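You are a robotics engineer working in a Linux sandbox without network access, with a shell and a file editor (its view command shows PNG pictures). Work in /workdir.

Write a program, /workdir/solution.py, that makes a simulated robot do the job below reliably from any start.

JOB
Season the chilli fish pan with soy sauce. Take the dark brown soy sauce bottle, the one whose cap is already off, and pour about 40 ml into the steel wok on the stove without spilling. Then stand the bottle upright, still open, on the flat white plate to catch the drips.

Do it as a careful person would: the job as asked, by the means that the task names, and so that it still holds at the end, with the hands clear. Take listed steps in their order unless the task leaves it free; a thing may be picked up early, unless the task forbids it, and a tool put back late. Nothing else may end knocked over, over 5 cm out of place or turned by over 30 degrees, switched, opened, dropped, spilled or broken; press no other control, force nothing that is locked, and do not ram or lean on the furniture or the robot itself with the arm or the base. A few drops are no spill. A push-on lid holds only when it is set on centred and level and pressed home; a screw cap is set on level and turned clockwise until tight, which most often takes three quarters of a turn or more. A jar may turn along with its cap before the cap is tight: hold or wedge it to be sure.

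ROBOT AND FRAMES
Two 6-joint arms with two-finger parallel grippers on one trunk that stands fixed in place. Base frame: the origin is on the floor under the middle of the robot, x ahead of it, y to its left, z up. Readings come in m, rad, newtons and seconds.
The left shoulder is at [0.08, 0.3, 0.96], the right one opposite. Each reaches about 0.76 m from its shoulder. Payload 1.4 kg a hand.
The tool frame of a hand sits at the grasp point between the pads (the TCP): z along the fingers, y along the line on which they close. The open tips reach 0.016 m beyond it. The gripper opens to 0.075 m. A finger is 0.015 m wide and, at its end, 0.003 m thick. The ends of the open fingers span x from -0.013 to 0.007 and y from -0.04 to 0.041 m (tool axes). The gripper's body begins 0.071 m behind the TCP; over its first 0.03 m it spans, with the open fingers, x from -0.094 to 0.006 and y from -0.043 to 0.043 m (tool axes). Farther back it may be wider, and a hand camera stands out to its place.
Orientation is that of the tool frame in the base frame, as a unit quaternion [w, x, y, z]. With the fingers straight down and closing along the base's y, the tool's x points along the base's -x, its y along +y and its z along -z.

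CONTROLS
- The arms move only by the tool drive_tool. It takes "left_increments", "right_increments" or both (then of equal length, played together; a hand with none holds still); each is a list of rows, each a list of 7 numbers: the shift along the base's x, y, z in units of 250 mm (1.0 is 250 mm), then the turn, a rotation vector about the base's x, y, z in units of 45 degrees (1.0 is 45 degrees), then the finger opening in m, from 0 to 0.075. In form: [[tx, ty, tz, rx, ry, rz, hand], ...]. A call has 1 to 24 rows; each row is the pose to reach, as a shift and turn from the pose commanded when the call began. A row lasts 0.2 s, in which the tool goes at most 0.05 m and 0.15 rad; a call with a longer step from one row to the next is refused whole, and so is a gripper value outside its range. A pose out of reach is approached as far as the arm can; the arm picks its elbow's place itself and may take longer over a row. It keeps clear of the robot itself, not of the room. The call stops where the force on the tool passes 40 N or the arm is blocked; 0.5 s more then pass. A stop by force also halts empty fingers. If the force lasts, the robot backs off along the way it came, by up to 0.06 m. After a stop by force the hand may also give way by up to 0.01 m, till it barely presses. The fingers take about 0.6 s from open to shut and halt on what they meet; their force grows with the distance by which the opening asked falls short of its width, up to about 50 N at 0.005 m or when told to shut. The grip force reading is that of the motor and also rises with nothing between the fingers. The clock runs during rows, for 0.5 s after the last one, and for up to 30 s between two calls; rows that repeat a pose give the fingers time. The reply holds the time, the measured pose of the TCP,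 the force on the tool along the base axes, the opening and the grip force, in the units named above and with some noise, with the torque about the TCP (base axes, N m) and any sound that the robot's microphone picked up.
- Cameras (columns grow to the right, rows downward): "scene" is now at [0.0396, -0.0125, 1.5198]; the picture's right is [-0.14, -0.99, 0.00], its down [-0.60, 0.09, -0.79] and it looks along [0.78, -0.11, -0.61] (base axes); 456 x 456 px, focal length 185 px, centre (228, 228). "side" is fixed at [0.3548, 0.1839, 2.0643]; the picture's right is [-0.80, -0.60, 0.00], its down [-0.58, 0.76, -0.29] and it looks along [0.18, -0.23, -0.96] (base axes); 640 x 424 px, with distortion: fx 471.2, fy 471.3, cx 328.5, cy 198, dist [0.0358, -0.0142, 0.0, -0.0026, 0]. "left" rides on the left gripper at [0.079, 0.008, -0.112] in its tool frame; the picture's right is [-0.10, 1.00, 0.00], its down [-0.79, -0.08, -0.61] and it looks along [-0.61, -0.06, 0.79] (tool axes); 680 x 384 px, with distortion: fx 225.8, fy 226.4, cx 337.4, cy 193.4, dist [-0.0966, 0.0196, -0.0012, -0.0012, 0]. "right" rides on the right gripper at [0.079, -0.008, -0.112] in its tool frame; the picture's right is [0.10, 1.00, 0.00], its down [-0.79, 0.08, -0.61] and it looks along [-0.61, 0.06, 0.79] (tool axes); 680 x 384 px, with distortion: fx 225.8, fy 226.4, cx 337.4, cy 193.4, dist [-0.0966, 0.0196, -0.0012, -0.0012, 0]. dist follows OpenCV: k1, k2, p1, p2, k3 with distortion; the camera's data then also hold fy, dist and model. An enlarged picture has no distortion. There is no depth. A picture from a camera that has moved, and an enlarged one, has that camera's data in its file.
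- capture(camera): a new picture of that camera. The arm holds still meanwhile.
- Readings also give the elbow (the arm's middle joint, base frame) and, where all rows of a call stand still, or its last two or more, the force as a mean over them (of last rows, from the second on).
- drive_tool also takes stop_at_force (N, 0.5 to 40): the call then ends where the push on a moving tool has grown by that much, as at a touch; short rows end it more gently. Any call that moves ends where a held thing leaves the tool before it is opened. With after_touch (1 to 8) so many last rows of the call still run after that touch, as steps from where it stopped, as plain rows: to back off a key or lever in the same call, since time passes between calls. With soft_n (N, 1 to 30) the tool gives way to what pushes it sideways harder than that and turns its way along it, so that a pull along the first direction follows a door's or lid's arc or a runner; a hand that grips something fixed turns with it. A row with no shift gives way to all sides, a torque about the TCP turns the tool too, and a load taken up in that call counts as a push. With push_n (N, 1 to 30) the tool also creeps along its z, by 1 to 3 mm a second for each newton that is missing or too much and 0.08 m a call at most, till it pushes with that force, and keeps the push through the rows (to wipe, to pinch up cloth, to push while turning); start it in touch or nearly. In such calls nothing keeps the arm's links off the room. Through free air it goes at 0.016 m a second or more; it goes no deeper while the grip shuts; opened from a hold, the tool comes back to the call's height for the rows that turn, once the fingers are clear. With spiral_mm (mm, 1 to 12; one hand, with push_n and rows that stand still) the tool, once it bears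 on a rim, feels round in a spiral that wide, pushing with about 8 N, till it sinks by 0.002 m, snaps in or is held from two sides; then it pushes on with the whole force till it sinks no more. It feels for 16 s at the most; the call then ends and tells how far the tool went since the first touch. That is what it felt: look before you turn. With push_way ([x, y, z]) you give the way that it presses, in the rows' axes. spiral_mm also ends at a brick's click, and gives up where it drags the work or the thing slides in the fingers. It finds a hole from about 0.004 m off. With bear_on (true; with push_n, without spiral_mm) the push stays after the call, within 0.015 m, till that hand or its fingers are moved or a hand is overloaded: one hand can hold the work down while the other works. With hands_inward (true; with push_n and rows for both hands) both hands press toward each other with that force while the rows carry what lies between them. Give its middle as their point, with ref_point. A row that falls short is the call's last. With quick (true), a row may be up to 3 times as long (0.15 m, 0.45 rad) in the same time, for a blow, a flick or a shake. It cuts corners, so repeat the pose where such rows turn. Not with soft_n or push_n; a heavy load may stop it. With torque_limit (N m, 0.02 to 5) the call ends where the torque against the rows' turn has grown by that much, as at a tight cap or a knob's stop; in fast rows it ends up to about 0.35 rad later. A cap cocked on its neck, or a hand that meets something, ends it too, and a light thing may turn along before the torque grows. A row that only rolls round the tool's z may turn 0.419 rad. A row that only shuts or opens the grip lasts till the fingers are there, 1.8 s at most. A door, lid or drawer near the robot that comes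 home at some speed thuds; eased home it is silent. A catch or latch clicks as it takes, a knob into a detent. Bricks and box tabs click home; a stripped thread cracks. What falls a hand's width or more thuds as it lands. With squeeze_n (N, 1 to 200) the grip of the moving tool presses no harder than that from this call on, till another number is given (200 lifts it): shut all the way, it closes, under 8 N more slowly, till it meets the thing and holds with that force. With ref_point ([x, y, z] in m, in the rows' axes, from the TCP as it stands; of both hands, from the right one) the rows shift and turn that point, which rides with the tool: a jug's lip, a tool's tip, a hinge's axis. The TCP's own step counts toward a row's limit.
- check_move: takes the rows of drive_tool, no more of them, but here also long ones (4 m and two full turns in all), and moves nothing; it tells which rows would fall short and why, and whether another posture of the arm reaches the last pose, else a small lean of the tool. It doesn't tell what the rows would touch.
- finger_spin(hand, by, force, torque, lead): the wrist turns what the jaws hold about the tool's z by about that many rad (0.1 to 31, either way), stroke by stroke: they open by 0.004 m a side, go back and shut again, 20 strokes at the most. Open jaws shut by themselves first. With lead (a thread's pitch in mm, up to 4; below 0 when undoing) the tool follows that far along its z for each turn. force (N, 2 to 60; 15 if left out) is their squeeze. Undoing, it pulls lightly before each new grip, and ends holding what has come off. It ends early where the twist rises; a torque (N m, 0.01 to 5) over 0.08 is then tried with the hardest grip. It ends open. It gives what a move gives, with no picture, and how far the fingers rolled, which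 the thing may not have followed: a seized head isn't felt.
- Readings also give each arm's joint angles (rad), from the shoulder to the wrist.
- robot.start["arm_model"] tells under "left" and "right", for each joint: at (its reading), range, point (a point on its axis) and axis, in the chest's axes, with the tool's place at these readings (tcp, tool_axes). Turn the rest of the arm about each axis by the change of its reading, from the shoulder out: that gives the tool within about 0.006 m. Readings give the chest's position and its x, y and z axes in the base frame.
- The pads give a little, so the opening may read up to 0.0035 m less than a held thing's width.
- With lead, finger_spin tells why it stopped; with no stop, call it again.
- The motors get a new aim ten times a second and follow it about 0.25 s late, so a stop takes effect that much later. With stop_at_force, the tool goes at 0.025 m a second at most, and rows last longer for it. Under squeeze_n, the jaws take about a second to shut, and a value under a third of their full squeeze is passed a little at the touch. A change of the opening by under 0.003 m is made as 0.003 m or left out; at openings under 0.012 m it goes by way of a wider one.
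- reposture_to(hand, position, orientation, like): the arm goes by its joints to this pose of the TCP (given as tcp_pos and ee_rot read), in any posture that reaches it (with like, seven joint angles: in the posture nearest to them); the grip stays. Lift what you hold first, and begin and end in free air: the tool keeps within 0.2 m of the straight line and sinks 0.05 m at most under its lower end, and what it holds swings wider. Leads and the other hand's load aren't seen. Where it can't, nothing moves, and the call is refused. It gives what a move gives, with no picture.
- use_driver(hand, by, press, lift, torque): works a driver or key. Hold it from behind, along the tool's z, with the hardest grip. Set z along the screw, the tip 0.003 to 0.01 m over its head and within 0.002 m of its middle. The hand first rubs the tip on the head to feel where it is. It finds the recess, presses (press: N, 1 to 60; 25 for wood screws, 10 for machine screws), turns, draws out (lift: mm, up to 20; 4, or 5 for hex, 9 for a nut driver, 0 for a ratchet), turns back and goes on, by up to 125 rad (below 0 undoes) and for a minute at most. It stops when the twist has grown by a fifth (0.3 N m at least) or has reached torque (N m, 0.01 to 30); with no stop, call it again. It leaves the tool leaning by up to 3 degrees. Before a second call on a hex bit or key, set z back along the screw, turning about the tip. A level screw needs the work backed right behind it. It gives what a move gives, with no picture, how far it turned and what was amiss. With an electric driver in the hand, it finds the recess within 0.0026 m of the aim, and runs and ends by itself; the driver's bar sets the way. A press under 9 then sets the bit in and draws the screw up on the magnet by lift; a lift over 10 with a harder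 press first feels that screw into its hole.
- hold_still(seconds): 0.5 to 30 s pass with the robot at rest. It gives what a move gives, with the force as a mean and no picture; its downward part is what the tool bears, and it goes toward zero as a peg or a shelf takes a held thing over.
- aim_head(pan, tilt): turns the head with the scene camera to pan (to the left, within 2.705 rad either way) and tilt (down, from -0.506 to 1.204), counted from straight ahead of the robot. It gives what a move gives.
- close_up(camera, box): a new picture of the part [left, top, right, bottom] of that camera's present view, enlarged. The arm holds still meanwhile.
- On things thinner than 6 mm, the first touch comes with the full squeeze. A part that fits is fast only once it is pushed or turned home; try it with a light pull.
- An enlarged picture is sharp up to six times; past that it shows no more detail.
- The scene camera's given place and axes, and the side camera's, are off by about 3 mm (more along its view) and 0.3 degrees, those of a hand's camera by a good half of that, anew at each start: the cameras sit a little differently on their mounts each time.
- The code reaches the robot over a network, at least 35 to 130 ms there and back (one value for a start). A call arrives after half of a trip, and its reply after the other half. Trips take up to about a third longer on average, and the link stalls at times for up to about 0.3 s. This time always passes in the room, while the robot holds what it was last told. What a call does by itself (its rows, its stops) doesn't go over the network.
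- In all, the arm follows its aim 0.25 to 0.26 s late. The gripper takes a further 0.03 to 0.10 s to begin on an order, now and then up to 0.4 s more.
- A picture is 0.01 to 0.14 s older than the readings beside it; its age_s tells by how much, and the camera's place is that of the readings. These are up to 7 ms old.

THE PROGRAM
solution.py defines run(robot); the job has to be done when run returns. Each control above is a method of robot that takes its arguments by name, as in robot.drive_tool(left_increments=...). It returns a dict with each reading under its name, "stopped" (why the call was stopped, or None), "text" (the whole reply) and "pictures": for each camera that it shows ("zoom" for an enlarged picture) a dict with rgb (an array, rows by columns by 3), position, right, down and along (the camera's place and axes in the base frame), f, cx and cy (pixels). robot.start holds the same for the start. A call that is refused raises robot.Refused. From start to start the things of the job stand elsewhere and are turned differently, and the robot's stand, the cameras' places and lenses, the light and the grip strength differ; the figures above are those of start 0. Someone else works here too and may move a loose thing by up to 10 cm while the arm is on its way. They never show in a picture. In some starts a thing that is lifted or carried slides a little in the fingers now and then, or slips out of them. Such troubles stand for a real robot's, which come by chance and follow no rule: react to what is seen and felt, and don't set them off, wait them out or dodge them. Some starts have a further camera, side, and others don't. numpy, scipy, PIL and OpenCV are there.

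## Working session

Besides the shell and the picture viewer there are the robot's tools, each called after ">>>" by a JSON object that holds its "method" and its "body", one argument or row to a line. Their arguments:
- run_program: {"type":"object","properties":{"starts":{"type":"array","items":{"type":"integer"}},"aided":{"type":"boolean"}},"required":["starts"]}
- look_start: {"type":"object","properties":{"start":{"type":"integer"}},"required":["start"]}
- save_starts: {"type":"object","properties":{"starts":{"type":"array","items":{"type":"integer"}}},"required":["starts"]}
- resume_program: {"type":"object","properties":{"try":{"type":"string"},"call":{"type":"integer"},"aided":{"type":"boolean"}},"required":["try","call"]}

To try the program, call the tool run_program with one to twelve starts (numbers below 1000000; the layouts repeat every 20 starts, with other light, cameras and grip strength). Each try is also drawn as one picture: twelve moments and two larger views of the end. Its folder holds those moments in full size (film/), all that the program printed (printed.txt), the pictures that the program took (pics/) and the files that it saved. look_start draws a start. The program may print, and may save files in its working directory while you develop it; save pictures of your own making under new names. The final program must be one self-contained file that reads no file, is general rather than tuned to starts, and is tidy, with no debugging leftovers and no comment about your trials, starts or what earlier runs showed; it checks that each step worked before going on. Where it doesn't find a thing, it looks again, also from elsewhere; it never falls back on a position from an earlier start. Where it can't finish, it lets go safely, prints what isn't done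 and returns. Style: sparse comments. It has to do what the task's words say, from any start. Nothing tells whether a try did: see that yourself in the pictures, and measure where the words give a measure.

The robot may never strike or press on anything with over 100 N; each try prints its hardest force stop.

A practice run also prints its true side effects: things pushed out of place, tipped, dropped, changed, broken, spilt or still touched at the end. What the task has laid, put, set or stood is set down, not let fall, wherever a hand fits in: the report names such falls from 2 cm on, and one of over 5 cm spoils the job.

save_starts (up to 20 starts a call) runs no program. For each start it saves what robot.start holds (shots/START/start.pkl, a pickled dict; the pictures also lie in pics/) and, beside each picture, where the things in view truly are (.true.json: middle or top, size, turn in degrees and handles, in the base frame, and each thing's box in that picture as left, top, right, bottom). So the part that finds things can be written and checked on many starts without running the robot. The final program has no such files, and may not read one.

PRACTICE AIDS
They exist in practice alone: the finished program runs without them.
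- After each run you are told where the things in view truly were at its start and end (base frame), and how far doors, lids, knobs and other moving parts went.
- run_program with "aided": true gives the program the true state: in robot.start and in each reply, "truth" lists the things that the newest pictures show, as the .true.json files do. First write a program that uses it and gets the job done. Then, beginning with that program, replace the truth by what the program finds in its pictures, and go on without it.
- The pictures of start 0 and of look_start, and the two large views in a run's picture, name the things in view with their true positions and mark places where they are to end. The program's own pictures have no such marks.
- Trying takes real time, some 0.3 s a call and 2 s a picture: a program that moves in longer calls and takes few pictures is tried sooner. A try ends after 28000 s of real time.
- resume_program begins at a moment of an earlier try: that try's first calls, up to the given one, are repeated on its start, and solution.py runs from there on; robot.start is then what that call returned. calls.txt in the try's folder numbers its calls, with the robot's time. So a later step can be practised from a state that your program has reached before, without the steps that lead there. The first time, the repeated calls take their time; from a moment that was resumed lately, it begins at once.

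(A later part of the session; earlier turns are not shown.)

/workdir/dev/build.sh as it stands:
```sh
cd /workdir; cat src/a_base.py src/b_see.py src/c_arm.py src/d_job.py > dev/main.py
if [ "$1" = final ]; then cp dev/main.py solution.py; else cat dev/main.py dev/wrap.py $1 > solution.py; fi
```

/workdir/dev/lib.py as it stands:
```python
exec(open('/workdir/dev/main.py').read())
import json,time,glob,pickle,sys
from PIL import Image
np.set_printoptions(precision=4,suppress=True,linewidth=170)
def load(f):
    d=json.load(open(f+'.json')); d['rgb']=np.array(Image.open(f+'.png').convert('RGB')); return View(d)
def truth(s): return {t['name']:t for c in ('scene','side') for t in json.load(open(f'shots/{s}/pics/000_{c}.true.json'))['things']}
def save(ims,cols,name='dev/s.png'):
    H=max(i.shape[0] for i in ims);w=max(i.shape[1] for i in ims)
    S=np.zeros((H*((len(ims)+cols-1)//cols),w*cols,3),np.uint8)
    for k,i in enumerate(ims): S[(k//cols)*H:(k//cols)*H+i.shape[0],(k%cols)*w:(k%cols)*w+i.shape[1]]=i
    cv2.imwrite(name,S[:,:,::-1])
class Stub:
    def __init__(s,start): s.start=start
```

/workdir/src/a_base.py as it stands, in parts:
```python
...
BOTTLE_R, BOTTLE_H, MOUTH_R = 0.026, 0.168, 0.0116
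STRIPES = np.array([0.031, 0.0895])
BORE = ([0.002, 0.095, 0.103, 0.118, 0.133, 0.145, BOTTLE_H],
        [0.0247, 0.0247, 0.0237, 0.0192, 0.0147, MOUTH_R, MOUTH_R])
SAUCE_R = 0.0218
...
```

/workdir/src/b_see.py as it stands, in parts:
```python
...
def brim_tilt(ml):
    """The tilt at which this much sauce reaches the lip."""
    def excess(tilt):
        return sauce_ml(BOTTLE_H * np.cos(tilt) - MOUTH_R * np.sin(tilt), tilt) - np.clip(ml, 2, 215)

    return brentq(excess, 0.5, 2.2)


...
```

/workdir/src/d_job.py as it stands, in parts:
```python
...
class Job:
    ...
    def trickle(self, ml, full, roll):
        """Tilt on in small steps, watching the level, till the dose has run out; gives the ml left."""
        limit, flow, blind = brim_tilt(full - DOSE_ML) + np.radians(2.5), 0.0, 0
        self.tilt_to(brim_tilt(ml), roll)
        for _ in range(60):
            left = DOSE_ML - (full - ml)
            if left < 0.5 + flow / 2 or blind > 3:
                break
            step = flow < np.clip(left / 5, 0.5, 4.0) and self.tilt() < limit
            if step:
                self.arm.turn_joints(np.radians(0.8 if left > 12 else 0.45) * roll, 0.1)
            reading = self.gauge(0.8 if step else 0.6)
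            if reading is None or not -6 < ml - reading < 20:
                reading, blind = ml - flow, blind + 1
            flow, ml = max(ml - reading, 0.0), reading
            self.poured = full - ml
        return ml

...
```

View /workdir/runs/007_start3/film.png

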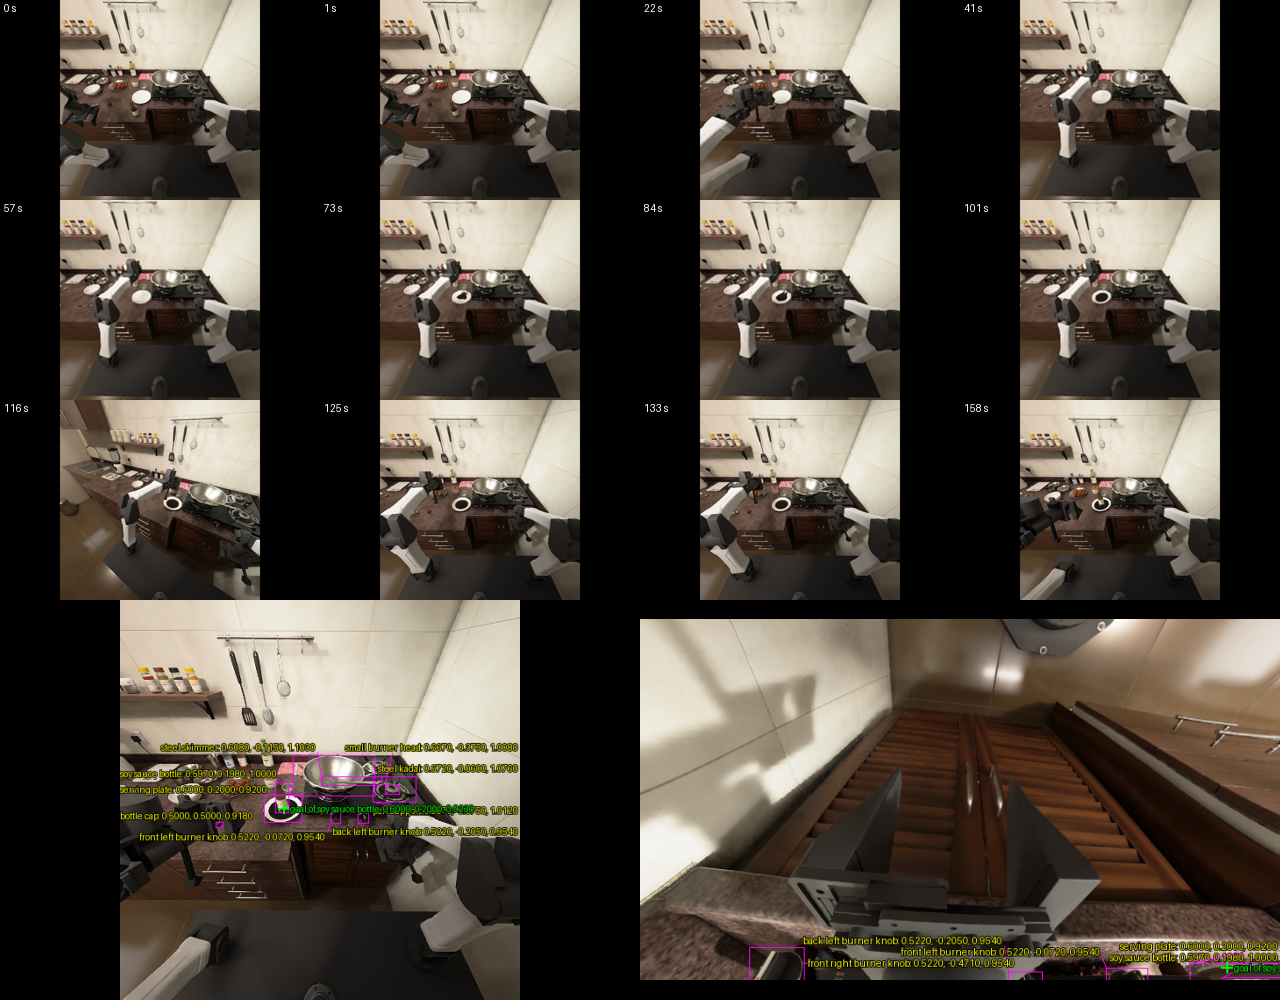

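```bash
cd /workdir && python - <<'E'
s=open('src/a_base.py').read()
s=s.replace("""BORE = ([0.002, 0.095, 0.103, 0.118, 0.133, 0.145, BOTTLE_H],
        [0.0247, 0.0247, 0.0237, 0.0192, 0.0147, MOUTH_R, MOUTH_R])""","""BORE = ([0.003, 0.095, 0.103, 0.118, 0.133, 0.145, BOTTLE_H],
        [0.023, 0.023, 0.0221, 0.0179, 0.0137, MOUTH_R, MOUTH_R])""")
open('src/a_base.py','w').write(s)
s=open('src/b_see.py').read()
s=s.replace("np.clip(ml, 2, 215)","np.clip(ml, 2, 180)")
open('src/b_see.py','w').write(s)
s=open('src/d_job.py').read()
s=s.replace("if left < 0.5 + flow / 2 or blind > 3:","if left < 1.5 + flow / 2 or blind > 3:")
open('src/d_job.py','w').write(s)
E
sh dev/build.sh; python - <<'E'
exec(open('/workdir/dev/lib.py').read())
print([(m,round(np.degrees(brim_tilt(m)),1)) for m in (30,50,70,90,110,120,130,150,170,180)])
E
```

```text
[(30, np.float64(90.7)), (50, np.float64(88.5)), (70, np.float64(86.4)), (90, np.float64(84.5)), (110, np.float64(82.5)), (120, np.float64(81.5)), (130, np.float64(80.5)), (150, np.float64(78.3)), (170, np.float64(75.2)), (180, np.float64(72.8))]
```

>>> {"method": "run_program", "body": {
  "starts": [0,2,4,5,6,8,9,11,12,13],
  "aided": true
}}

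```text
start 0: the program ran to its end; ended at 113 s after 143 calls; force stops 0; side effects: none; picture: runs/008_start0/film.png
truly, at the start (base frame, m): soy sauce bottle middle [0.402, 0.114, 0.994], turned -46.0 degrees; steel kadai middle [0.722, -0.11, 1.076], turned -89.0 degrees; serving plate middle [0.65, 0.15, 0.92], turned -90.0 degrees; back left burner knob middle [0.572, -0.255, 0.954], turned to 0.0 degrees (shut 0.0, open 170.0); back right burner knob middle [0.572, -0.388, 0.954], turned to 0.0 degrees (shut 0.0, open 170.0); front left burner knob middle [0.572, -0.122, 0.954], turned to 0.0 degrees (shut 0.0, open 170.0); bottle cap middle [0.55, 0.45, 0.918], turned -90.0 degrees; front right burner knob middle [0.572, -0.521, 0.954], turned to 0.0 degrees (shut 0.0, open 170.0); igniter button middle [0.59, -0.057, 0.951], slid to -0.0 (shut 0.0, open 0.006); top drawer unit drawer middle [0.612, 0.385, 0.779], slid to 0.0 (shut 0.0, open 0.475); pan support middle [0.717, -0.425, 1.012], turned -41.0 degrees; small burner head middle [0.717, -0.425, 1.008], turned -40.0 degrees; steel skimmer middle [0.658, -0.165, 1.103], turned -142.0 degrees; tablespoon middle [0.53, 0.65, 0.919], turned -90.0 degrees; pan support middle [0.722, -0.11, 1.012], turned -43.0 degrees; second drawer unit drawer middle [0.612, 0.385, 0.635], slid to 0.0 (shut 0.0, open 0.475)
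truly, at the end (base frame, m): soy sauce bottle middle [0.664, 0.144, 1.0], turned -31.0 degrees; steel kadai middle [0.722, -0.11, 1.076], turned -89.0 degrees; serving plate middle [0.65, 0.15, 0.92], turned -90.0 degrees; back left burner knob middle [0.572, -0.255, 0.954], turned to 0.0 degrees (shut 0.0, open 170.0); back right burner knob middle [0.572, -0.388, 0.954], turned to 0.0 degrees (shut 0.0, open 170.0); front left burner knob middle [0.572, -0.122, 0.954], turned to 0.0 degrees (shut 0.0, open 170.0); front right burner knob middle [0.572, -0.521, 0.954], turned to 0.0 degrees (shut 0.0, open 170.0); igniter button middle [0.59, -0.057, 0.951], slid to -0.0 (shut 0.0, open 0.006); pan support middle [0.717, -0.425, 1.012], turned -41.0 degrees; small burner head middle [0.717, -0.425, 1.008], turned -40.0 degrees; steel skimmer middle [0.658, -0.165, 1.103], turned -142.0 degrees; pan support middle [0.722, -0.11, 1.012], turned -43.0 degrees; large burner head middle [0.722, -0.11, 1.008], turned -15.0 degrees; bottle cap middle [0.55, 0.45, 0.918], turned -90.0 degrees
truly, parts that move: back left burner knob turns from 0 (shut) to 170 (open) degrees: 0 at the start, 0 to 0 on the way, 0 at the end; back right burner knob turns from 0 (shut) to 170 (open) degrees: 0 at the start, 0 to 0 on the way, 0 at the end; front left burner knob turns from 0 (shut) to 170 (open) degrees: 0 at the start, 0 to 0 on the way, 0 at the end; front right burner knob turns from 0 (shut) to 170 (open) degrees: 0 at the start, 0 to 0 on the way, 0 at the end; igniter button slides from 0 (shut) to 6 (open) mm: -0 at the start, -0 to -0 on the way, -0 at the end; top drawer unit drawer slides from 0 (shut) to 475 (open) mm: 0 at the start, 0 to 0 on the way, 0 at the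 end; second drawer unit drawer slides from 0 (shut) to 475 (open) mm: 0 at the start, 0 to 0 on the way, 0 at the end
Poured 38 of 115 ml.
Done: the bottle stands open on the plate.

start 2: the program ran to its end; ended at 102 s after 125 calls; force stops 0; side effects: none; picture: runs/008_start2/film.png
truly, at the start (base frame, m): soy sauce bottle middle [0.406, 0.158, 0.994], turned 43.0 degrees; steel kadai middle [0.672, -0.16, 1.076], turned -89.0 degrees; serving plate middle [0.58, 0.139, 0.92], turned -171.0 degrees; back left burner knob middle [0.522, -0.305, 0.954], turned to 0.0 degrees (shut 0.0, open 170.0); front left burner knob middle [0.522, -0.172, 0.954], turned to 0.0 degrees (shut 0.0, open 170.0); back right burner knob middle [0.522, -0.438, 0.954], turned to 0.0 degrees (shut 0.0, open 170.0); tablespoon middle [0.48, 0.6, 0.919], turned -90.0 degrees; bottle cap middle [0.5, 0.4, 0.918], turned -90.0 degrees; igniter button middle [0.54, -0.107, 0.951], slid to -0.0 (shut 0.0, open 0.006); front right burner knob middle [0.522, -0.571, 0.954], turned to 0.0 degrees (shut 0.0, open 170.0); steel skimmer middle [0.608, -0.215, 1.103], turned -142.0 degrees; pan support middle [0.672, -0.16, 1.012], turned -43.0 degrees; large burner head middle [0.672, -0.16, 1.008], turned -15.0 degrees; pan support middle [0.667, -0.475, 1.012], turned -41.0 degrees; small burner head middle [0.667, -0.475, 1.008], turned -40.0 degrees; top drawer unit drawer middle [0.562, 0.335, 0.779], slid to 0.0 (shut 0.0, open 0.475)
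truly, at the end (base frame, m): soy sauce bottle middle [0.575, 0.144, 1.0], turned 48.0 degrees; steel kadai middle [0.672, -0.16, 1.076], turned -89.0 degrees; serving plate middle [0.58, 0.139, 0.92], turned -171.0 degrees; back left burner knob middle [0.522, -0.305, 0.954], turned to 0.0 degrees (shut 0.0, open 170.0); front left burner knob middle [0.522, -0.172, 0.954], turned to 0.0 degrees (shut 0.0, open 170.0); back right burner knob middle [0.522, -0.438, 0.954], turned to 0.0 degrees (shut 0.0, open 170.0); igniter button middle [0.54, -0.107, 0.951], slid to -0.0 (shut 0.0, open 0.006); front right burner knob middle [0.522, -0.571, 0.954], turned to 0.0 degrees (shut 0.0, open 170.0); steel skimmer middle [0.608, -0.215, 1.103], turned -142.0 degrees; pan support middle [0.672, -0.16, 1.012], turned -43.0 degrees; large burner head middle [0.672, -0.16, 1.008], turned -15.0 degrees; pan support middle [0.667, -0.475, 1.012], turned -41.0 degrees; small burner head middle [0.667, -0.475, 1.008], turned -40.0 degrees
truly, parts that move: back left burner knob turns from 0 (shut) to 170 (open) degrees: 0 at the start, 0 to 0 on the way, 0 at the end; front left burner knob turns from 0 (shut) to 170 (open) degrees: 0 at the start, 0 to 0 on the way, 0 at the end; back right burner knob turns from 0 (shut) to 170 (open) degrees: 0 at the start, 0 to 0 on the way, 0 at the end; igniter button slides from 0 (shut) to 6 (open) mm: -0 at the start, -0 to -0 on the way, -0 at the end; front right burner knob turns from 0 (shut) to 170 (open) degrees: 0 at the start, 0 to 0 on the way, 0 at the end; top drawer unit drawer slides from 0 (shut) to 475 (open) mm: 0 at the start, 0 to 0 on the way, 0 at the end; second drawer unit drawer slides from 0 (shut) to 475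 (open) mm: 0 at the start, 0 to 0 on the way, 0 at the end
Poured 40 of 101 ml.
Done: the bottle stands open on the plate.

start 4: the program ran to its end; ended at 108 s after 129 calls; force stops 0; side effects: none; picture: runs/008_start4/film.png
truly, at the start (base frame, m): soy sauce bottle middle [0.391, 0.153, 0.994], turned -79.0 degrees; steel kadai middle [0.672, -0.06, 1.076], turned -89.0 degrees; serving plate middle [0.584, 0.255, 0.92], turned 74.0 degrees; back right burner knob middle [0.522, -0.338, 0.954], turned to 0.0 degrees (shut 0.0, open 170.0); back left burner knob middle [0.522, -0.205, 0.954], turned to 0.0 degrees (shut 0.0, open 170.0); front right burner knob middle [0.522, -0.471, 0.954], turned to 0.0 degrees (shut 0.0, open 170.0); bottle cap middle [0.5, 0.5, 0.918], turned -90.0 degrees; front left burner knob middle [0.522, -0.072, 0.954], turned to 0.0 degrees (shut 0.0, open 170.0); tablespoon middle [0.48, 0.7, 0.919], turned -90.0 degrees; igniter button middle [0.54, -0.007, 0.951], slid to -0.0 (shut 0.0, open 0.006); pan support middle [0.667, -0.375, 1.012], turned -41.0 degrees; small burner head middle [0.667, -0.375, 1.008], turned -40.0 degrees; top drawer unit drawer middle [0.562, 0.435, 0.779], slid to 0.0 (shut 0.0, open 0.475); steel skimmer middle [0.608, -0.115, 1.103], turned -142.0 degrees
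truly, at the end (base frame, m): soy sauce bottle middle [0.579, 0.254, 1.0], turned -60.0 degrees; steel kadai middle [0.672, -0.06, 1.076], turned -89.0 degrees; serving plate middle [0.584, 0.255, 0.92], turned 74.0 degrees; back right burner knob middle [0.522, -0.338, 0.954], turned to 0.0 degrees (shut 0.0, open 170.0); back left burner knob middle [0.522, -0.205, 0.954], turned to 0.0 degrees (shut 0.0, open 170.0); front right burner knob middle [0.522, -0.471, 0.954], turned to 0.0 degrees (shut 0.0, open 170.0); front left burner knob middle [0.522, -0.072, 0.954], turned to 0.0 degrees (shut 0.0, open 170.0); igniter button middle [0.54, -0.007, 0.951], slid to -0.0 (shut 0.0, open 0.006); pan support middle [0.667, -0.375, 1.012], turned -41.0 degrees; small burner head middle [0.667, -0.375, 1.008], turned -40.0 degrees; bottle cap middle [0.5, 0.5, 0.918], turned -90.0 degrees; steel skimmer middle [0.608, -0.115, 1.103], turned -142.0 degrees
truly, parts that move: back right burner knob turns from 0 (shut) to 170 (open) degrees: 0 at the start, 0 to 0 on the way, 0 at the end; back left burner knob turns from 0 (shut) to 170 (open) degrees: 0 at the start, 0 to 0 on the way, 0 at the end; front right burner knob turns from 0 (shut) to 170 (open) degrees: 0 at the start, 0 to 0 on the way, 0 at the end; front left burner knob turns from 0 (shut) to 170 (open) degrees: 0 at the start, 0 to 0 on the way, 0 at the end; igniter button slides from 0 (shut) to 6 (open) mm: -0 at the start, -0 to -0 on the way, -0 at the end; top drawer unit drawer slides from 0 (shut) to 475 (open) mm: 0 at the start, 0 to 0 on the way, 0 at the end
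Poured 42 of 107 ml.
Done: the bottle stands open on the plate.

start 5: the program ran to its end; ended at 92 s after 87 calls; force stops 0; side effects: none; picture: runs/008_start5/film.png
truly, at the start (base frame, m): soy sauce bottle middle [0.374, 0.179, 0.994], turned -33.0 degrees; steel kadai middle [0.672, -0.06, 1.076], turned -89.0 degrees; serving plate middle [0.586, 0.213, 0.92], turned 95.0 degrees; back right burner knob middle [0.522, -0.338, 0.954], turned to 0.0 degrees (shut 0.0, open 170.0); back left burner knob middle [0.522, -0.205, 0.954], turned to 0.0 degrees (shut 0.0, open 170.0); front right burner knob middle [0.522, -0.471, 0.954], turned to 0.0 degrees (shut 0.0, open 170.0); bottle cap middle [0.5, 0.5, 0.918], turned -90.0 degrees; front left burner knob middle [0.522, -0.072, 0.954], turned to 0.0 degrees (shut 0.0, open 170.0); tablespoon middle [0.48, 0.7, 0.919], turned -90.0 degrees; igniter button middle [0.54, -0.007, 0.951], slid to -0.0 (shut 0.0, open 0.006); pan support middle [0.667, -0.375, 1.012], turned -41.0 degrees; small burner head middle [0.667, -0.375, 1.008], turned -40.0 degrees; top drawer unit drawer middle [0.562, 0.435, 0.779], slid to 0.0 (shut 0.0, open 0.475); steel skimmer middle [0.608, -0.115, 1.103], turned -142.0 degrees
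truly, at the end (base frame, m): soy sauce bottle middle [0.586, 0.211, 1.0], turned -14.0 degrees; steel kadai middle [0.672, -0.06, 1.076], turned -89.0 degrees; serving plate middle [0.586, 0.213, 0.92], turned 94.0 degrees; back right burner knob middle [0.522, -0.338, 0.954], turned to 0.0 degrees (shut 0.0, open 170.0); back left burner knob middle [0.522, -0.205, 0.954], turned to 0.0 degrees (shut 0.0, open 170.0); front right burner knob middle [0.522, -0.471, 0.954], turned to 0.0 degrees (shut 0.0, open 170.0); front left burner knob middle [0.522, -0.072, 0.954], turned to 0.0 degrees (shut 0.0, open 170.0); igniter button middle [0.54, -0.007, 0.951], slid to -0.0 (shut 0.0, open 0.006); pan support middle [0.667, -0.375, 1.012], turned -41.0 degrees; small burner head middle [0.667, -0.375, 1.008], turned -40.0 degrees; bottle cap middle [0.5, 0.5, 0.918], turned -90.0 degrees; steel skimmer middle [0.608, -0.115, 1.103], turned -142.0 degrees
truly, parts that move: back right burner knob turns from 0 (shut) to 170 (open) degrees: 0 at the start, 0 to 0 on the way, 0 at the end; back left burner knob turns from 0 (shut) to 170 (open) degrees: 0 at the start, 0 to 0 on the way, 0 at the end; front right burner knob turns from 0 (shut) to 170 (open) degrees: 0 at the start, 0 to 0 on the way, 0 at the end; front left burner knob turns from 0 (shut) to 170 (open) degrees: 0 at the start, 0 to 0 on the way, 0 at the end; igniter button slides from 0 (shut) to 6 (open) mm: -0 at the start, -0 to -0 on the way, -0 at the end; top drawer unit drawer slides from 0 (shut) to 475 (open) mm: 0 at the start, 0 to 0 on the way, 0 at the end
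The bottle slipped out of the fingers.
Not done: I can't see the sauce's level. Poured 0 of 40 ml; the bottle is on the plate.

start 6: the program ran to its end; ended at 127 s after 157 calls; force stops 0; side effects: none; picture: runs/008_start6/film.png
truly, at the start (base frame, m): soy sauce bottle middle [0.502, -0.093, 0.994], turned -111.0 degrees; steel kadai middle [0.433, -0.518, 1.076], turned -134.0 degrees; serving plate middle [0.551, -0.26, 0.92], turned -45.0 degrees; igniter button middle [0.377, -0.387, 0.951], slid to -0.0 (shut 0.0, open 0.006); front left burner knob middle [0.318, -0.42, 0.954], turned to 0.0 degrees (shut 0.0, open 170.0); steel skimmer middle [0.348, -0.511, 1.103], turned 173.0 degrees; large burner head middle [0.433, -0.518, 1.008], turned -60.0 degrees; pan support middle [0.433, -0.518, 1.012], turned -88.0 degrees; back left burner knob middle [0.224, -0.514, 0.954], turned to 0.0 degrees (shut 0.0, open 170.0); chopped garlic bowl middle [0.672, -0.396, 0.929], turned -135.0 degrees; back right burner knob middle [0.13, -0.608, 0.954], turned to 0.0 degrees (shut 0.0, open 170.0); salt pot lid middle [0.806, -0.361, 0.984], turned -135.0 degrees; gas stove middle [0.42, -0.719, 0.958], turned -135.0 degrees; salt pot middle [0.806, -0.361, 0.941], turned -127.0 degrees; bottle cap middle [0.707, 0.0, 0.918], turned -135.0 degrees
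truly, at the end (base frame, m): soy sauce bottle middle [0.56, -0.256, 1.0], turned -153.0 degrees; steel kadai middle [0.433, -0.518, 1.076], turned -134.0 degrees; serving plate middle [0.551, -0.26, 0.92], turned -45.0 degrees; front left burner knob middle [0.318, -0.42, 0.954], turned to 0.0 degrees (shut 0.0, open 170.0); steel skimmer middle [0.348, -0.511, 1.103], turned 173.0 degrees; back left burner knob middle [0.224, -0.514, 0.954], turned to 0.0 degrees (shut 0.0, open 170.0)
truly, parts that move: igniter button slides from 0 (shut) to 6 (open) mm: -0 at the start, -0 to -0 on the way, -0 at the end; front left burner knob turns from 0 (shut) to 170 (open) degrees: 0 at the start, 0 to 0 on the way, 0 at the end; back left burner knob turns from 0 (shut) to 170 (open) degrees: 0 at the start, 0 to 0 on the way, 0 at the end; back right burner knob turns from 0 (shut) to 170 (open) degrees: 0 at the start, 0 to 0 on the way, 0 at the end; top drawer unit drawer slides from 0 (shut) to 475 (open) mm: 0 at the start, 0 to 0 on the way, 0 at the end; second drawer unit drawer slides from 0 (shut) to 475 (open) mm: 0 at the start, 0 to 0 on the way, 0 at the end
Poured 40 of 112 ml.
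Done: the bottle stands open on the plate.

start 8: the program ran to its end; ended at 109 s after 135 calls; force stops 0; side effects: none; picture: runs/008_start8/film.png
truly, at the start (base frame, m): soy sauce bottle middle [0.351, 0.2, 0.994], turned -4.0 degrees; steel kadai middle [0.672, -0.11, 1.076], turned -89.0 degrees; serving plate middle [0.59, 0.175, 0.92], turned -180.0 degrees; back left burner knob middle [0.522, -0.255, 0.954], turned to 0.0 degrees (shut 0.0, open 170.0); back right burner knob middle [0.522, -0.388, 0.954], turned to 0.0 degrees (shut 0.0, open 170.0); bottle cap middle [0.5, 0.45, 0.918], turned -90.0 degrees; front left burner knob middle [0.522, -0.122, 0.954], turned to 0.0 degrees (shut 0.0, open 170.0); tablespoon middle [0.48, 0.65, 0.919], turned -90.0 degrees; front right burner knob middle [0.522, -0.521, 0.954], turned to 0.0 degrees (shut 0.0, open 170.0); igniter button middle [0.54, -0.057, 0.951], slid to -0.0 (shut 0.0, open 0.006); pan support middle [0.667, -0.425, 1.012], turned -41.0 degrees; small burner head middle [0.667, -0.425, 1.008], turned -40.0 degrees; steel skimmer middle [0.608, -0.165, 1.103], turned -142.0 degrees; top drawer unit drawer middle [0.562, 0.385, 0.779], slid to 0.0 (shut 0.0, open 0.475); pan support middle [0.672, -0.11, 1.012], turned -43.0 degrees; large burner head middle [0.672, -0.11, 1.008], turned -15.0 degrees
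truly, at the end (base frame, m): soy sauce bottle middle [0.59, 0.178, 1.0], turned 2.0 degrees; steel kadai middle [0.672, -0.11, 1.076], turned -89.0 degrees; serving plate middle [0.59, 0.175, 0.92], turned -179.0 degrees; back left burner knob middle [0.522, -0.255, 0.954], turned to 0.0 degrees (shut 0.0, open 170.0); back right burner knob middle [0.522, -0.388, 0.954], turned to 0.0 degrees (shut 0.0, open 170.0); front left burner knob middle [0.522, -0.122, 0.954], turned to 0.0 degrees (shut 0.0, open 170.0); front right burner knob middle [0.522, -0.521, 0.954], turned to 0.0 degrees (shut 0.0, open 170.0); igniter button middle [0.54, -0.057, 0.951], slid to -0.0 (shut 0.0, open 0.006); pan support middle [0.667, -0.425, 1.012], turned -41.0 degrees; small burner head middle [0.667, -0.425, 1.008], turned -40.0 degrees; steel skimmer middle [0.608, -0.165, 1.103], turned -142.0 degrees; pan support middle [0.672, -0.11, 1.012], turned -43.0 degrees; large burner head middle [0.672, -0.11, 1.008], turned -15.0 degrees
truly, parts that move: back left burner knob turns from 0 (shut) to 170 (open) degrees: 0 at the start, 0 to 0 on the way, 0 at the end; back right burner knob turns from 0 (shut) to 170 (open) degrees: 0 at the start, 0 to 0 on the way, 0 at the end; front left burner knob turns from 0 (shut) to 170 (open) degrees: 0 at the start, 0 to 0 on the way, 0 at the end; front right burner knob turns from 0 (shut) to 170 (open) degrees: 0 at the start, 0 to 0 on the way, 0 at the end; igniter button slides from 0 (shut) to 6 (open) mm: -0 at the start, -0 to -0 on the way, -0 at the end; top drawer unit drawer slides from 0 (shut) to 475 (open) mm: 0 at the start, 0 to 0 on the way, 0 at the end
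Poured 41 of 112 ml.
Done: the bottle stands open on the plate.

start 9: the program ran to its end; ended at 137 s after 156 calls; force stops 0; side effects: none; picture: runs/008_start9/film.png
truly, at the start (base frame, m): soy sauce bottle middle [0.411, 0.205, 0.994], turned -75.0 degrees; steel kadai middle [0.672, -0.01, 1.076], turned -89.0 degrees; serving plate middle [0.584, 0.276, 0.92], turned 14.0 degrees; back right burner knob middle [0.522, -0.288, 0.954], turned to 0.0 degrees (shut 0.0, open 170.0); front right burner knob middle [0.522, -0.421, 0.954], turned to 0.0 degrees (shut 0.0, open 170.0); back left burner knob middle [0.522, -0.155, 0.954], turned to 0.0 degrees (shut 0.0, open 170.0); bottle cap middle [0.5, 0.55, 0.918], turned -90.0 degrees; front left burner knob middle [0.522, -0.022, 0.954], turned to 0.0 degrees (shut 0.0, open 170.0); tablespoon middle [0.48, 0.75, 0.919], turned -90.0 degrees; pan support middle [0.667, -0.325, 1.012], turned -41.0 degrees; small burner head middle [0.667, -0.325, 1.008], turned -40.0 degrees; top drawer unit drawer middle [0.562, 0.485, 0.779], slid to 0.0 (shut 0.0, open 0.475); igniter button middle [0.54, 0.043, 0.951], slid to -0.0 (shut 0.0, open 0.006); steel skimmer middle [0.608, -0.065, 1.103], turned -142.0 degrees
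truly, at the end (base frame, m): soy sauce bottle middle [0.594, 0.273, 1.0], turned -75.0 degrees; steel kadai middle [0.672, -0.01, 1.076], turned -89.0 degrees; serving plate middle [0.584, 0.276, 0.92], turned 14.0 degrees; back right burner knob middle [0.522, -0.288, 0.954], turned to 0.0 degrees (shut 0.0, open 170.0); front right burner knob middle [0.522, -0.421, 0.954], turned to 0.0 degrees (shut 0.0, open 170.0); back left burner knob middle [0.522, -0.155, 0.954], turned to 0.0 degrees (shut 0.0, open 170.0); front left burner knob middle [0.522, -0.022, 0.954], turned to 0.0 degrees (shut 0.0, open 170.0); pan support middle [0.667, -0.325, 1.012], turned -41.0 degrees; small burner head middle [0.667, -0.325, 1.008], turned -40.0 degrees; igniter button middle [0.54, 0.043, 0.951], slid to -0.0 (shut 0.0, open 0.006); steel skimmer middle [0.608, -0.065, 1.103], turned -142.0 degrees
truly, parts that move: back right burner knob turns from 0 (shut) to 170 (open) degrees: 0 at the start, 0 to 0 on the way, 0 at the end; front right burner knob turns from 0 (shut) to 170 (open) degrees: 0 at the start, 0 to 0 on the way, 0 at the end; back left burner knob turns from 0 (shut) to 170 (open) degrees: 0 at the start, 0 to 0 on the way, 0 at the end; front left burner knob turns from 0 (shut) to 170 (open) degrees: 0 at the start, 0 to 0 on the way, 0 at the end; top drawer unit drawer slides from 0 (shut) to 475 (open) mm: 0 at the start, 0 to 0 on the way, 0 at the end; igniter button slides from 0 (shut) to 6 (open) mm: -0 at the start, -0 to -0 on the way, -0 at the end
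The bottle slipped out of the fingers.
Poured 45 of 105 ml.
Done: the bottle stands open on the plate.

start 11: the program ran to its end; ended at 111 s after 123 calls; force stops 0; side effects: none; picture: runs/008_start11/film.png
truly, at the start (base frame, m): soy sauce bottle middle [0.39, 0.256, 0.994], turned 76.0 degrees; steel kadai middle [0.672, -0.06, 1.076], turned -89.0 degrees; serving plate middle [0.584, 0.267, 0.92], turned -87.0 degrees; back right burner knob middle [0.522, -0.338, 0.954], turned to 0.0 degrees (shut 0.0, open 170.0); back left burner knob middle [0.522, -0.205, 0.954], turned to 0.0 degrees (shut 0.0, open 170.0); front right burner knob middle [0.522, -0.471, 0.954], turned to 0.0 degrees (shut 0.0, open 170.0); bottle cap middle [0.5, 0.5, 0.918], turned -90.0 degrees; front left burner knob middle [0.522, -0.072, 0.954], turned to 0.0 degrees (shut 0.0, open 170.0); tablespoon middle [0.48, 0.7, 0.919], turned -90.0 degrees; igniter button middle [0.54, -0.007, 0.951], slid to -0.0 (shut 0.0, open 0.006); pan support middle [0.667, -0.375, 1.012], turned -41.0 degrees; small burner head middle [0.667, -0.375, 1.008], turned -40.0 degrees; top drawer unit drawer middle [0.562, 0.435, 0.779], slid to 0.0 (shut 0.0, open 0.475); steel skimmer middle [0.608, -0.115, 1.103], turned -142.0 degrees
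truly, at the end (base frame, m): soy sauce bottle middle [0.59, 0.267, 1.0], turned 79.0 degrees; steel kadai middle [0.672, -0.06, 1.076], turned -89.0 degrees; serving plate middle [0.584, 0.267, 0.92], turned -87.0 degrees; back right burner knob middle [0.522, -0.338, 0.954], turned to 0.0 degrees (shut 0.0, open 170.0); back left burner knob middle [0.522, -0.205, 0.954], turned to 0.0 degrees (shut 0.0, open 170.0); front right burner knob middle [0.522, -0.471, 0.954], turned to 0.0 degrees (shut 0.0, open 170.0); front left burner knob middle [0.522, -0.072, 0.954], turned to 0.0 degrees (shut 0.0, open 170.0); igniter button middle [0.54, -0.007, 0.951], slid to -0.0 (shut 0.0, open 0.006); bottle cap middle [0.5, 0.5, 0.918], turned -90.0 degrees; pan support middle [0.667, -0.375, 1.012], turned -41.0 degrees; small burner head middle [0.667, -0.375, 1.008], turned -40.0 degrees; steel skimmer middle [0.608, -0.115, 1.103], turned -142.0 degrees
truly, parts that move: back right burner knob turns from 0 (shut) to 170 (open) degrees: 0 at the start, 0 to 0 on the way, 0 at the end; back left burner knob turns from 0 (shut) to 170 (open) degrees: 0 at the start, 0 to 0 on the way, 0 at the end; front right burner knob turns from 0 (shut) to 170 (open) degrees: 0 at the start, 0 to 0 on the way, 0 at the end; front left burner knob turns from 0 (shut) to 170 (open) degrees: 0 at the start, 0 to 0 on the way, 0 at the end; igniter button slides from 0 (shut) to 6 (open) mm: -0 at the start, -0 to -0 on the way, -0 at the end; top drawer unit drawer slides from 0 (shut) to 475 (open) mm: 0 at the start, 0 to 0 on the way, 0 at the end; second drawer unit drawer slides from 0 (shut) to 475 (open) mm: 0 at the start, 0 to 0 on the way, 0 at the end
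Poured 52 of 86 ml.
Done: the bottle stands open on the plate.

start 12: the program ran to its end; ended at 105 s after 124 calls; force stops 0; side effects: none; picture: runs/008_start12/film.png
truly, at the start (base frame, m): soy sauce bottle middle [0.537, -0.042, 0.994], turned 179.0 degrees; steel kadai middle [0.468, -0.482, 1.076], turned -134.0 degrees; serving plate middle [0.597, -0.209, 0.92], turned 41.0 degrees; front left burner knob middle [0.354, -0.385, 0.954], turned to 0.0 degrees (shut 0.0, open 170.0); igniter button middle [0.413, -0.352, 0.951], slid to -0.0 (shut 0.0, open 0.006); back left burner knob middle [0.259, -0.479, 0.954], turned to 0.0 degrees (shut 0.0, open 170.0); steel skimmer middle [0.383, -0.476, 1.103], turned 173.0 degrees; large burner head middle [0.468, -0.482, 1.008], turned -60.0 degrees; pan support middle [0.468, -0.482, 1.012], turned -88.0 degrees; back right burner knob middle [0.165, -0.573, 0.954], turned to 0.0 degrees (shut 0.0, open 170.0); small burner head middle [0.242, -0.702, 1.008], turned -85.0 degrees; pan support middle [0.242, -0.702, 1.012], turned -86.0 degrees; gas stove middle [0.455, -0.683, 0.958], turned -135.0 degrees; chopped garlic bowl middle [0.707, -0.361, 0.929], turned -135.0 degrees; front right burner knob middle [0.071, -0.667, 0.954], turned to 0.0 degrees (shut 0.0, open 170.0)
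truly, at the end (base frame, m): soy sauce bottle middle [0.598, -0.203, 1.0], turned 151.0 degrees; steel kadai middle [0.468, -0.482, 1.076], turned -134.0 degrees; serving plate middle [0.597, -0.209, 0.92], turned 41.0 degrees; front left burner knob middle [0.354, -0.385, 0.954], turned to 0.0 degrees (shut 0.0, open 170.0); steel skimmer middle [0.383, -0.476, 1.103], turned 173.0 degrees; back left burner knob middle [0.259, -0.479, 0.954], turned to 0.0 degrees (shut 0.0, open 170.0); pan support middle [0.468, -0.482, 1.012], turned -88.0 degrees; back right burner knob middle [0.165, -0.573, 0.954], turned to 0.0 degrees (shut 0.0, open 170.0)
truly, parts that move: front left burner knob turns from 0 (shut) to 170 (open) degrees: 0 at the start, 0 to 0 on the way, 0 at the end; igniter button slides from 0 (shut) to 6 (open) mm: -0 at the start, -0 to -0 on the way, -0 at the end; back left burner knob turns from 0 (shut) to 170 (open) degrees: 0 at the start, 0 to 0 on the way, 0 at the end; back right burner knob turns from 0 (shut) to 170 (open) degrees: 0 at the start, 0 to 0 on the way, 0 at the end; front right burner knob turns from 0 (shut) to 170 (open) degrees: 0 at the start, 0 to 0 on the way, 0 at the end; top drawer unit drawer slides from 0 (shut) to 475 (open) mm: 0 at the start, 0 to 0 on the way, 0 at the end; second drawer unit drawer slides from 0 (shut) to 475 (open) mm: 0 at the start, 0 to 0 on the way, 0 at the end
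Poured 39 of 97 ml.
Done: the bottle stands open on the plate.

start 13: the program ran to its end; ended at 110 s after 133 calls; force stops 0; side effects: none; picture: runs/008_start13/film.png
truly, at the start (base frame, m): soy sauce bottle middle [0.43, 0.14, 0.994], turned -84.0 degrees; steel kadai middle [0.672, -0.11, 1.076], turned -89.0 degrees; serving plate middle [0.6, 0.15, 0.92], turned -90.0 degrees; back left burner knob middle [0.522, -0.255, 0.954], turned to 0.0 degrees (shut 0.0, open 170.0); back right burner knob middle [0.522, -0.388, 0.954], turned to 0.0 degrees (shut 0.0, open 170.0); bottle cap middle [0.5, 0.45, 0.918], turned -90.0 degrees; front left burner knob middle [0.522, -0.122, 0.954], turned to 0.0 degrees (shut 0.0, open 170.0); tablespoon middle [0.48, 0.65, 0.919], turned -90.0 degrees; front right burner knob middle [0.522, -0.521, 0.954], turned to 0.0 degrees (shut 0.0, open 170.0); igniter button middle [0.54, -0.057, 0.951], slid to -0.0 (shut 0.0, open 0.006); pan support middle [0.667, -0.425, 1.012], turned -41.0 degrees; small burner head middle [0.667, -0.425, 1.008], turned -40.0 degrees; steel skimmer middle [0.608, -0.165, 1.103], turned -142.0 degrees; top drawer unit drawer middle [0.562, 0.385, 0.779], slid to 0.0 (shut 0.0, open 0.475); pan support middle [0.672, -0.11, 1.012], turned -43.0 degrees; large burner head middle [0.672, -0.11, 1.008], turned -15.0 degrees
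truly, at the end (base frame, m): soy sauce bottle middle [0.61, 0.143, 1.0], turned -76.0 degrees; steel kadai middle [0.672, -0.11, 1.076], turned -89.0 degrees; serving plate middle [0.6, 0.15, 0.92], turned -90.0 degrees; back left burner knob middle [0.522, -0.255, 0.954], turned to 0.0 degrees (shut 0.0, open 170.0); back right burner knob middle [0.522, -0.388, 0.954], turned to 0.0 degrees (shut 0.0, open 170.0); front left burner knob middle [0.522, -0.122, 0.954], turned to 0.0 degrees (shut 0.0, open 170.0); front right burner knob middle [0.522, -0.521, 0.954], turned to 0.0 degrees (shut 0.0, open 170.0); igniter button middle [0.54, -0.057, 0.951], slid to -0.0 (shut 0.0, open 0.006); pan support middle [0.667, -0.425, 1.012], turned -41.0 degrees; small burner head middle [0.667, -0.425, 1.008], turned -40.0 degrees; steel skimmer middle [0.608, -0.165, 1.103], turned -142.0 degrees; pan support middle [0.672, -0.11, 1.012], turned -43.0 degrees; large burner head middle [0.672, -0.11, 1.008], turned -15.0 degrees
truly, parts that move: back left burner knob turns from 0 (shut) to 170 (open) degrees: 0 at the start, 0 to 0 on the way, 0 at the end; back right burner knob turns from 0 (shut) to 170 (open) degrees: 0 at the start, 0 to 0 on the way, 0 at the end; front left burner knob turns from 0 (shut) to 170 (open) degrees: 0 at the start, 0 to 0 on the way, 0 at the end; front right burner knob turns from 0 (shut) to 170 (open) degrees: 0 at the start, 0 to 0 on the way, 0 at the end; igniter button slides from 0 (shut) to 6 (open) mm: -0 at the start, -0 to -0 on the way, -0 at the end; top drawer unit drawer slides from 0 (shut) to 475 (open) mm: 0 at the start, 0 to 0 on the way, 0 at the end
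Poured 42 of 96 ml.
Done: the bottle stands open on the plate.
```

```bash
cd /workdir; python dev/trace.py 008_start5; echo; python dev/trace.py 008_start11 20 110| grep ' ml '
```

```text
   2 find_bottle [array([0.375, 0.18 , 0.907]), array([ 0.004, -0.002,  1.   ])]
   4 fit_disc [array([0.585, 0.212, 0.929]), np.float64(0.958)]
   6 fit_disc [array([ 0.668, -0.06 ,  1.116]), np.float64(0.8)]
   6 find_skimmer [np.float64(-2.531), np.float32(0.18)]
7 t5.5 survey.park.line n18 d[  7   7 136] p[ 244  470 1170] Fz1.2 g75.0 
8 t8.9 survey.park.line n14 d[  50 -260    0] p[ 293  210 1166] Fz-1.1 g75.0 
   9 fit_disc [array([ 0.668, -0.061,  1.116]), np.float64(0.808)]
   9 find_skimmer [np.float64(-2.531), np.float32(0.175)]
10 t9.9 <module>.pick_up.line n1 d[10 -4  4] p[ 304  205 1167] Fz-2.3 g75.0 
   11 find_bottle [array([0.375, 0.18 , 0.908]), array([ 0.003, -0.002,  1.   ])]
12 t12.7 pick_up.close_in.line n10 d[  -1    1 -151] p[ 303  206 1026] Fz2.7 g75.0 
   13 find_bottle [array([0.07 , 0.005, 0.114]), array([-0.922, -0.06 , -0.383])]
14 t14.6 pick_up.close_in.line n4 d[ 42 -15 -19] p[342 189 999] Fz0.3 g75.0 
16 t16.0 pick_up.close_in.line n3 d[ 33 -14 -14] p[371 179 979] Fz-1.6 g75.0 
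18 t16.9 pick_up.close_in.line n1 d[ 3 -3  7] p[377 176 988] Fz-0.3 g75.0 
20 t18.9 <module>.pick_up.fingers n5 d[0 0 0] p[378 177 988] Fz-0.2 g48.4 
22 t20.7 <module>.pick_up.line n11 d[ -4   1 140] p[ 378  176 1060] foot z981.6 tilt 1.1 Fz0.9 g23.2 {'stopped': 'stopped in row 7 (left hand): the held thing left the tool; the commanded pose is now the measured one'}
23 t22.7 <module>.let_go.fingers n5 d[0 0 0] p[ 378  177 1060] Fz0.4 g75.0 
24 t24.6 let_go.back_off.line n6 d[-76  29  30] p[ 306  205 1087] Fz-4.4 g75.0 
25 t26.0 let_go.back_off.line n4 d[-3  0 83] p[ 303  204 1172] Fz-5.5 g75.0 
26 t26.8 let_go.park.line n1 d[-10   4  -2] p[ 294  207 1175] Fz-2.2 g75.0 
   27 find_bottle [array([0.37 , 0.186, 0.908]), array([ 0.003, -0.002,  1.   ])]
   28 fit_disc [array([0.585, 0.212, 0.929]), np.float64(1.0)]
29 t28.0 <module>.pick_up.line n1 d[ 4  5 -5] p[ 297  212 1172] Fz2.7 g75.0 
   30 find_bottle [array([0.37 , 0.186, 0.908]), array([ 0.002, -0.002,  1.   ])]
31 t30.8 pick_up.close_in.line n10 d[   3   -2 -156] p[ 297  213 1012] Fz2.6 g75.0 
33 t32.3 pick_up.close_in.line n4 d[ 45 -18 -11] p[339 196 999] Fz1.5 g75.0 
35 t33.7 pick_up.close_in.line n3 d[ 34 -14 -13] p[370 182 981] Fz-1.5 g75.0 
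37 t35.6 <module>.pick_up.fingers n5 d[0 0 0] p[373 182 985] Fz0.3 g48.4 
39 t38.5 <module>.pick_up.line n11 d[ -3   1 140] p[ 368  183 1111] foot z1036.9 tilt 2.4 Fz-4.0 g41.3 
   40 true-est [ -3.   4. -39.] tilt 1 2.4
   40 find_bottle None
41 t45.1 pour.reach_over_wok n24 d[276 -71  91] p[ 648  113 1199] foot z1168.0 tilt 65.3 Fz-6.5 g41.3 
42 t46.5 pour.reach_over_wok n4 d[11 -7 -7] p[ 660  106 1191] foot z1164.5 tilt 69.0 Fz-1.0 g41.3 
43 t47.7 pour.reach_over_wok.turn_joints n3 d[-3  0  1] p[ 659  108 1196] foot z1169.8 tilt 69.8 Fz-3.2 g41.3 
   44 fit_disc [array([ 0.668, -0.061,  1.116]), np.float64(0.65)]
   44 find_skimmer [np.float64(-2.531), np.float32(0.173)]
   45 true-est [ 11.  37. -13.] tilt 71 69.8
   45 find_bottle None
   47 find_bottle [array([0.108, 0.002, 0.036]), array([-0.933, -0.014, -0.361])]
  48 t49.7 tilt 69.9 (71) ml None run
49 t51.4 pour.tilt_to.turn_joints n2 d[0 1 2] p[ 660  108 1196] foot z1161.0 tilt 72.2 Fz-8.6 g41.3 
  52 t52.8 tilt 72.2 (73) ml 107.6 run
  56 t56.1 tilt 76.8 (78) ml None pour
  60 t58.9 tilt 78.0 (79) ml None pour
  64 t61.8 tilt 78.9 (80) ml None pour
  68 t64.6 tilt 79.8 (81) ml None pour
   69 true-est [ 1.  1. -0.] tilt 81 79.8
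70 t70.7 <module>.give_up.hover n24 d[-47  96 -21] p[ 612  200 1175] foot z1066.4 tilt 16.5 Fz0.8 g37.3 
71 t73.1 <module>.give_up.hover n9 d[-21  10 -20] p[ 588  211 1157] foot z1043.4 tilt 2.8 Fz-1.4 g37.2 
   72 true-est [-6. -1. -4.] tilt 1 2.8
   72 find_bottle None
   73 true-est [-6. -1. -4.] tilt 1 2.8
   73 find_bottle None
74 t77.5 give_up.set_down.line n14 d[   4    0 -112] p[ 586  214 1047] foot z933.6 tilt 0.4 Fz0.8 g37.2 
75 t78.2 give_up.set_down.line n1 d[ 3 -2 -3] p[ 588  210 1050] foot z936.5 tilt 0.8 Fz-0.1 g37.2 
76 t79.0 give_up.set_down.line n1 d[ 2  1 -3] p[ 589  212 1047] foot z933.2 tilt 0.4 Fz-1.1 g37.2 
77 t79.8 give_up.set_down.line n1 d[ 1 -1 -3] p[ 589  211 1043] foot z929.1 tilt 0.1 Fz-1.9 g37.2 
78 t80.7 give_up.set_down.line n1 d[ 0  0 -3] p[ 589  211 1043] foot z929.1 tilt 0.1 Fz-0.8 g37.2 
79 t81.5 give_up.set_down.line n1 d[ 0  0 -3] p[ 591  211 1041] foot z927.7 tilt 0.1 Fz0.7 g37.2 
80 t82.3 give_up.set_down.line n1 d[-1  0 -3] p[ 590  212 1037] foot z924.0 tilt 0.1 Fz0.3 g37.2 
81 t83.1 give_up.set_down.line n1 d[ 0 -1 -3] p[ 589  211 1034] foot z920.4 tilt 0.2 Fz0.9 g37.2 
82 t83.9 give_up.set_down.line n1 d[ 0  0 -3] p[ 590  211 1034] foot z921.0 tilt 0.4 Fz1.5 g37.2 
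83 t84.7 give_up.set_down.line n1 d[ 0  0 -3] p[ 591  211 1035] foot z921.1 tilt 0.9 Fz0.3 g37.2 
84 t86.5 set_down.let_go.fingers n5 d[0 0 0] p[ 592  211 1037] Fz0.7 g75.0 
85 t88.3 let_go.back_off.line n6 d[-79  14  30] p[ 518  223 1068] Fz0.9 g75.0 
86 t89.7 let_go.back_off.line n4 d[ -5   1 102] p[ 510  223 1170] Fz-4.7 g75.0 
87 t91.9 let_go.park.line n8 d[-204   36   -1] p[ 309  258 1173] Fz2.4 g75.0 
offset [-0.3  0.1  0.6  0.7  0.1  3.7]

  31 t32.5 tilt 70.2 (71) ml 86.4 run
  35 t36.2 tilt 78.1 (79) ml 85.0 pour
  39 t39.3 tilt 81.0 (81) ml 85.3 pour
  43 t42.2 tilt 81.8 (82) ml 86.0 pour
  47 t45.1 tilt 82.8 (83) ml 86.1 pour
  52 t48.9 tilt 85.6 (86) ml 86.4 pour
  56 t51.6 tilt 86.3 (87) ml 83.0 pour
  60 t54.3 tilt 87.1 (87) ml 75.9 pour
  63 t55.7 tilt 87.1 (87) ml 73.5 pour
  67 t58.5 tilt 87.6 (88) ml 70.1 pour
  71 t61.2 tilt 88.7 (89) ml 67.6 pour
  75 t63.9 tilt 89.5 (90) ml None pour
  79 t66.6 tilt 90.1 (91) ml None pour
  83 t69.3 tilt 91.1 (91) ml None pour
  87 t72.0 tilt 91.7 (92) ml None pour
  91 t75.5 tilt 86.1 (87) ml None pour
  95 t78.7 tilt 83.6 (84) ml 33.2 pour
  99 t81.6 tilt 84.6 (85) ml 33.9 pour
```

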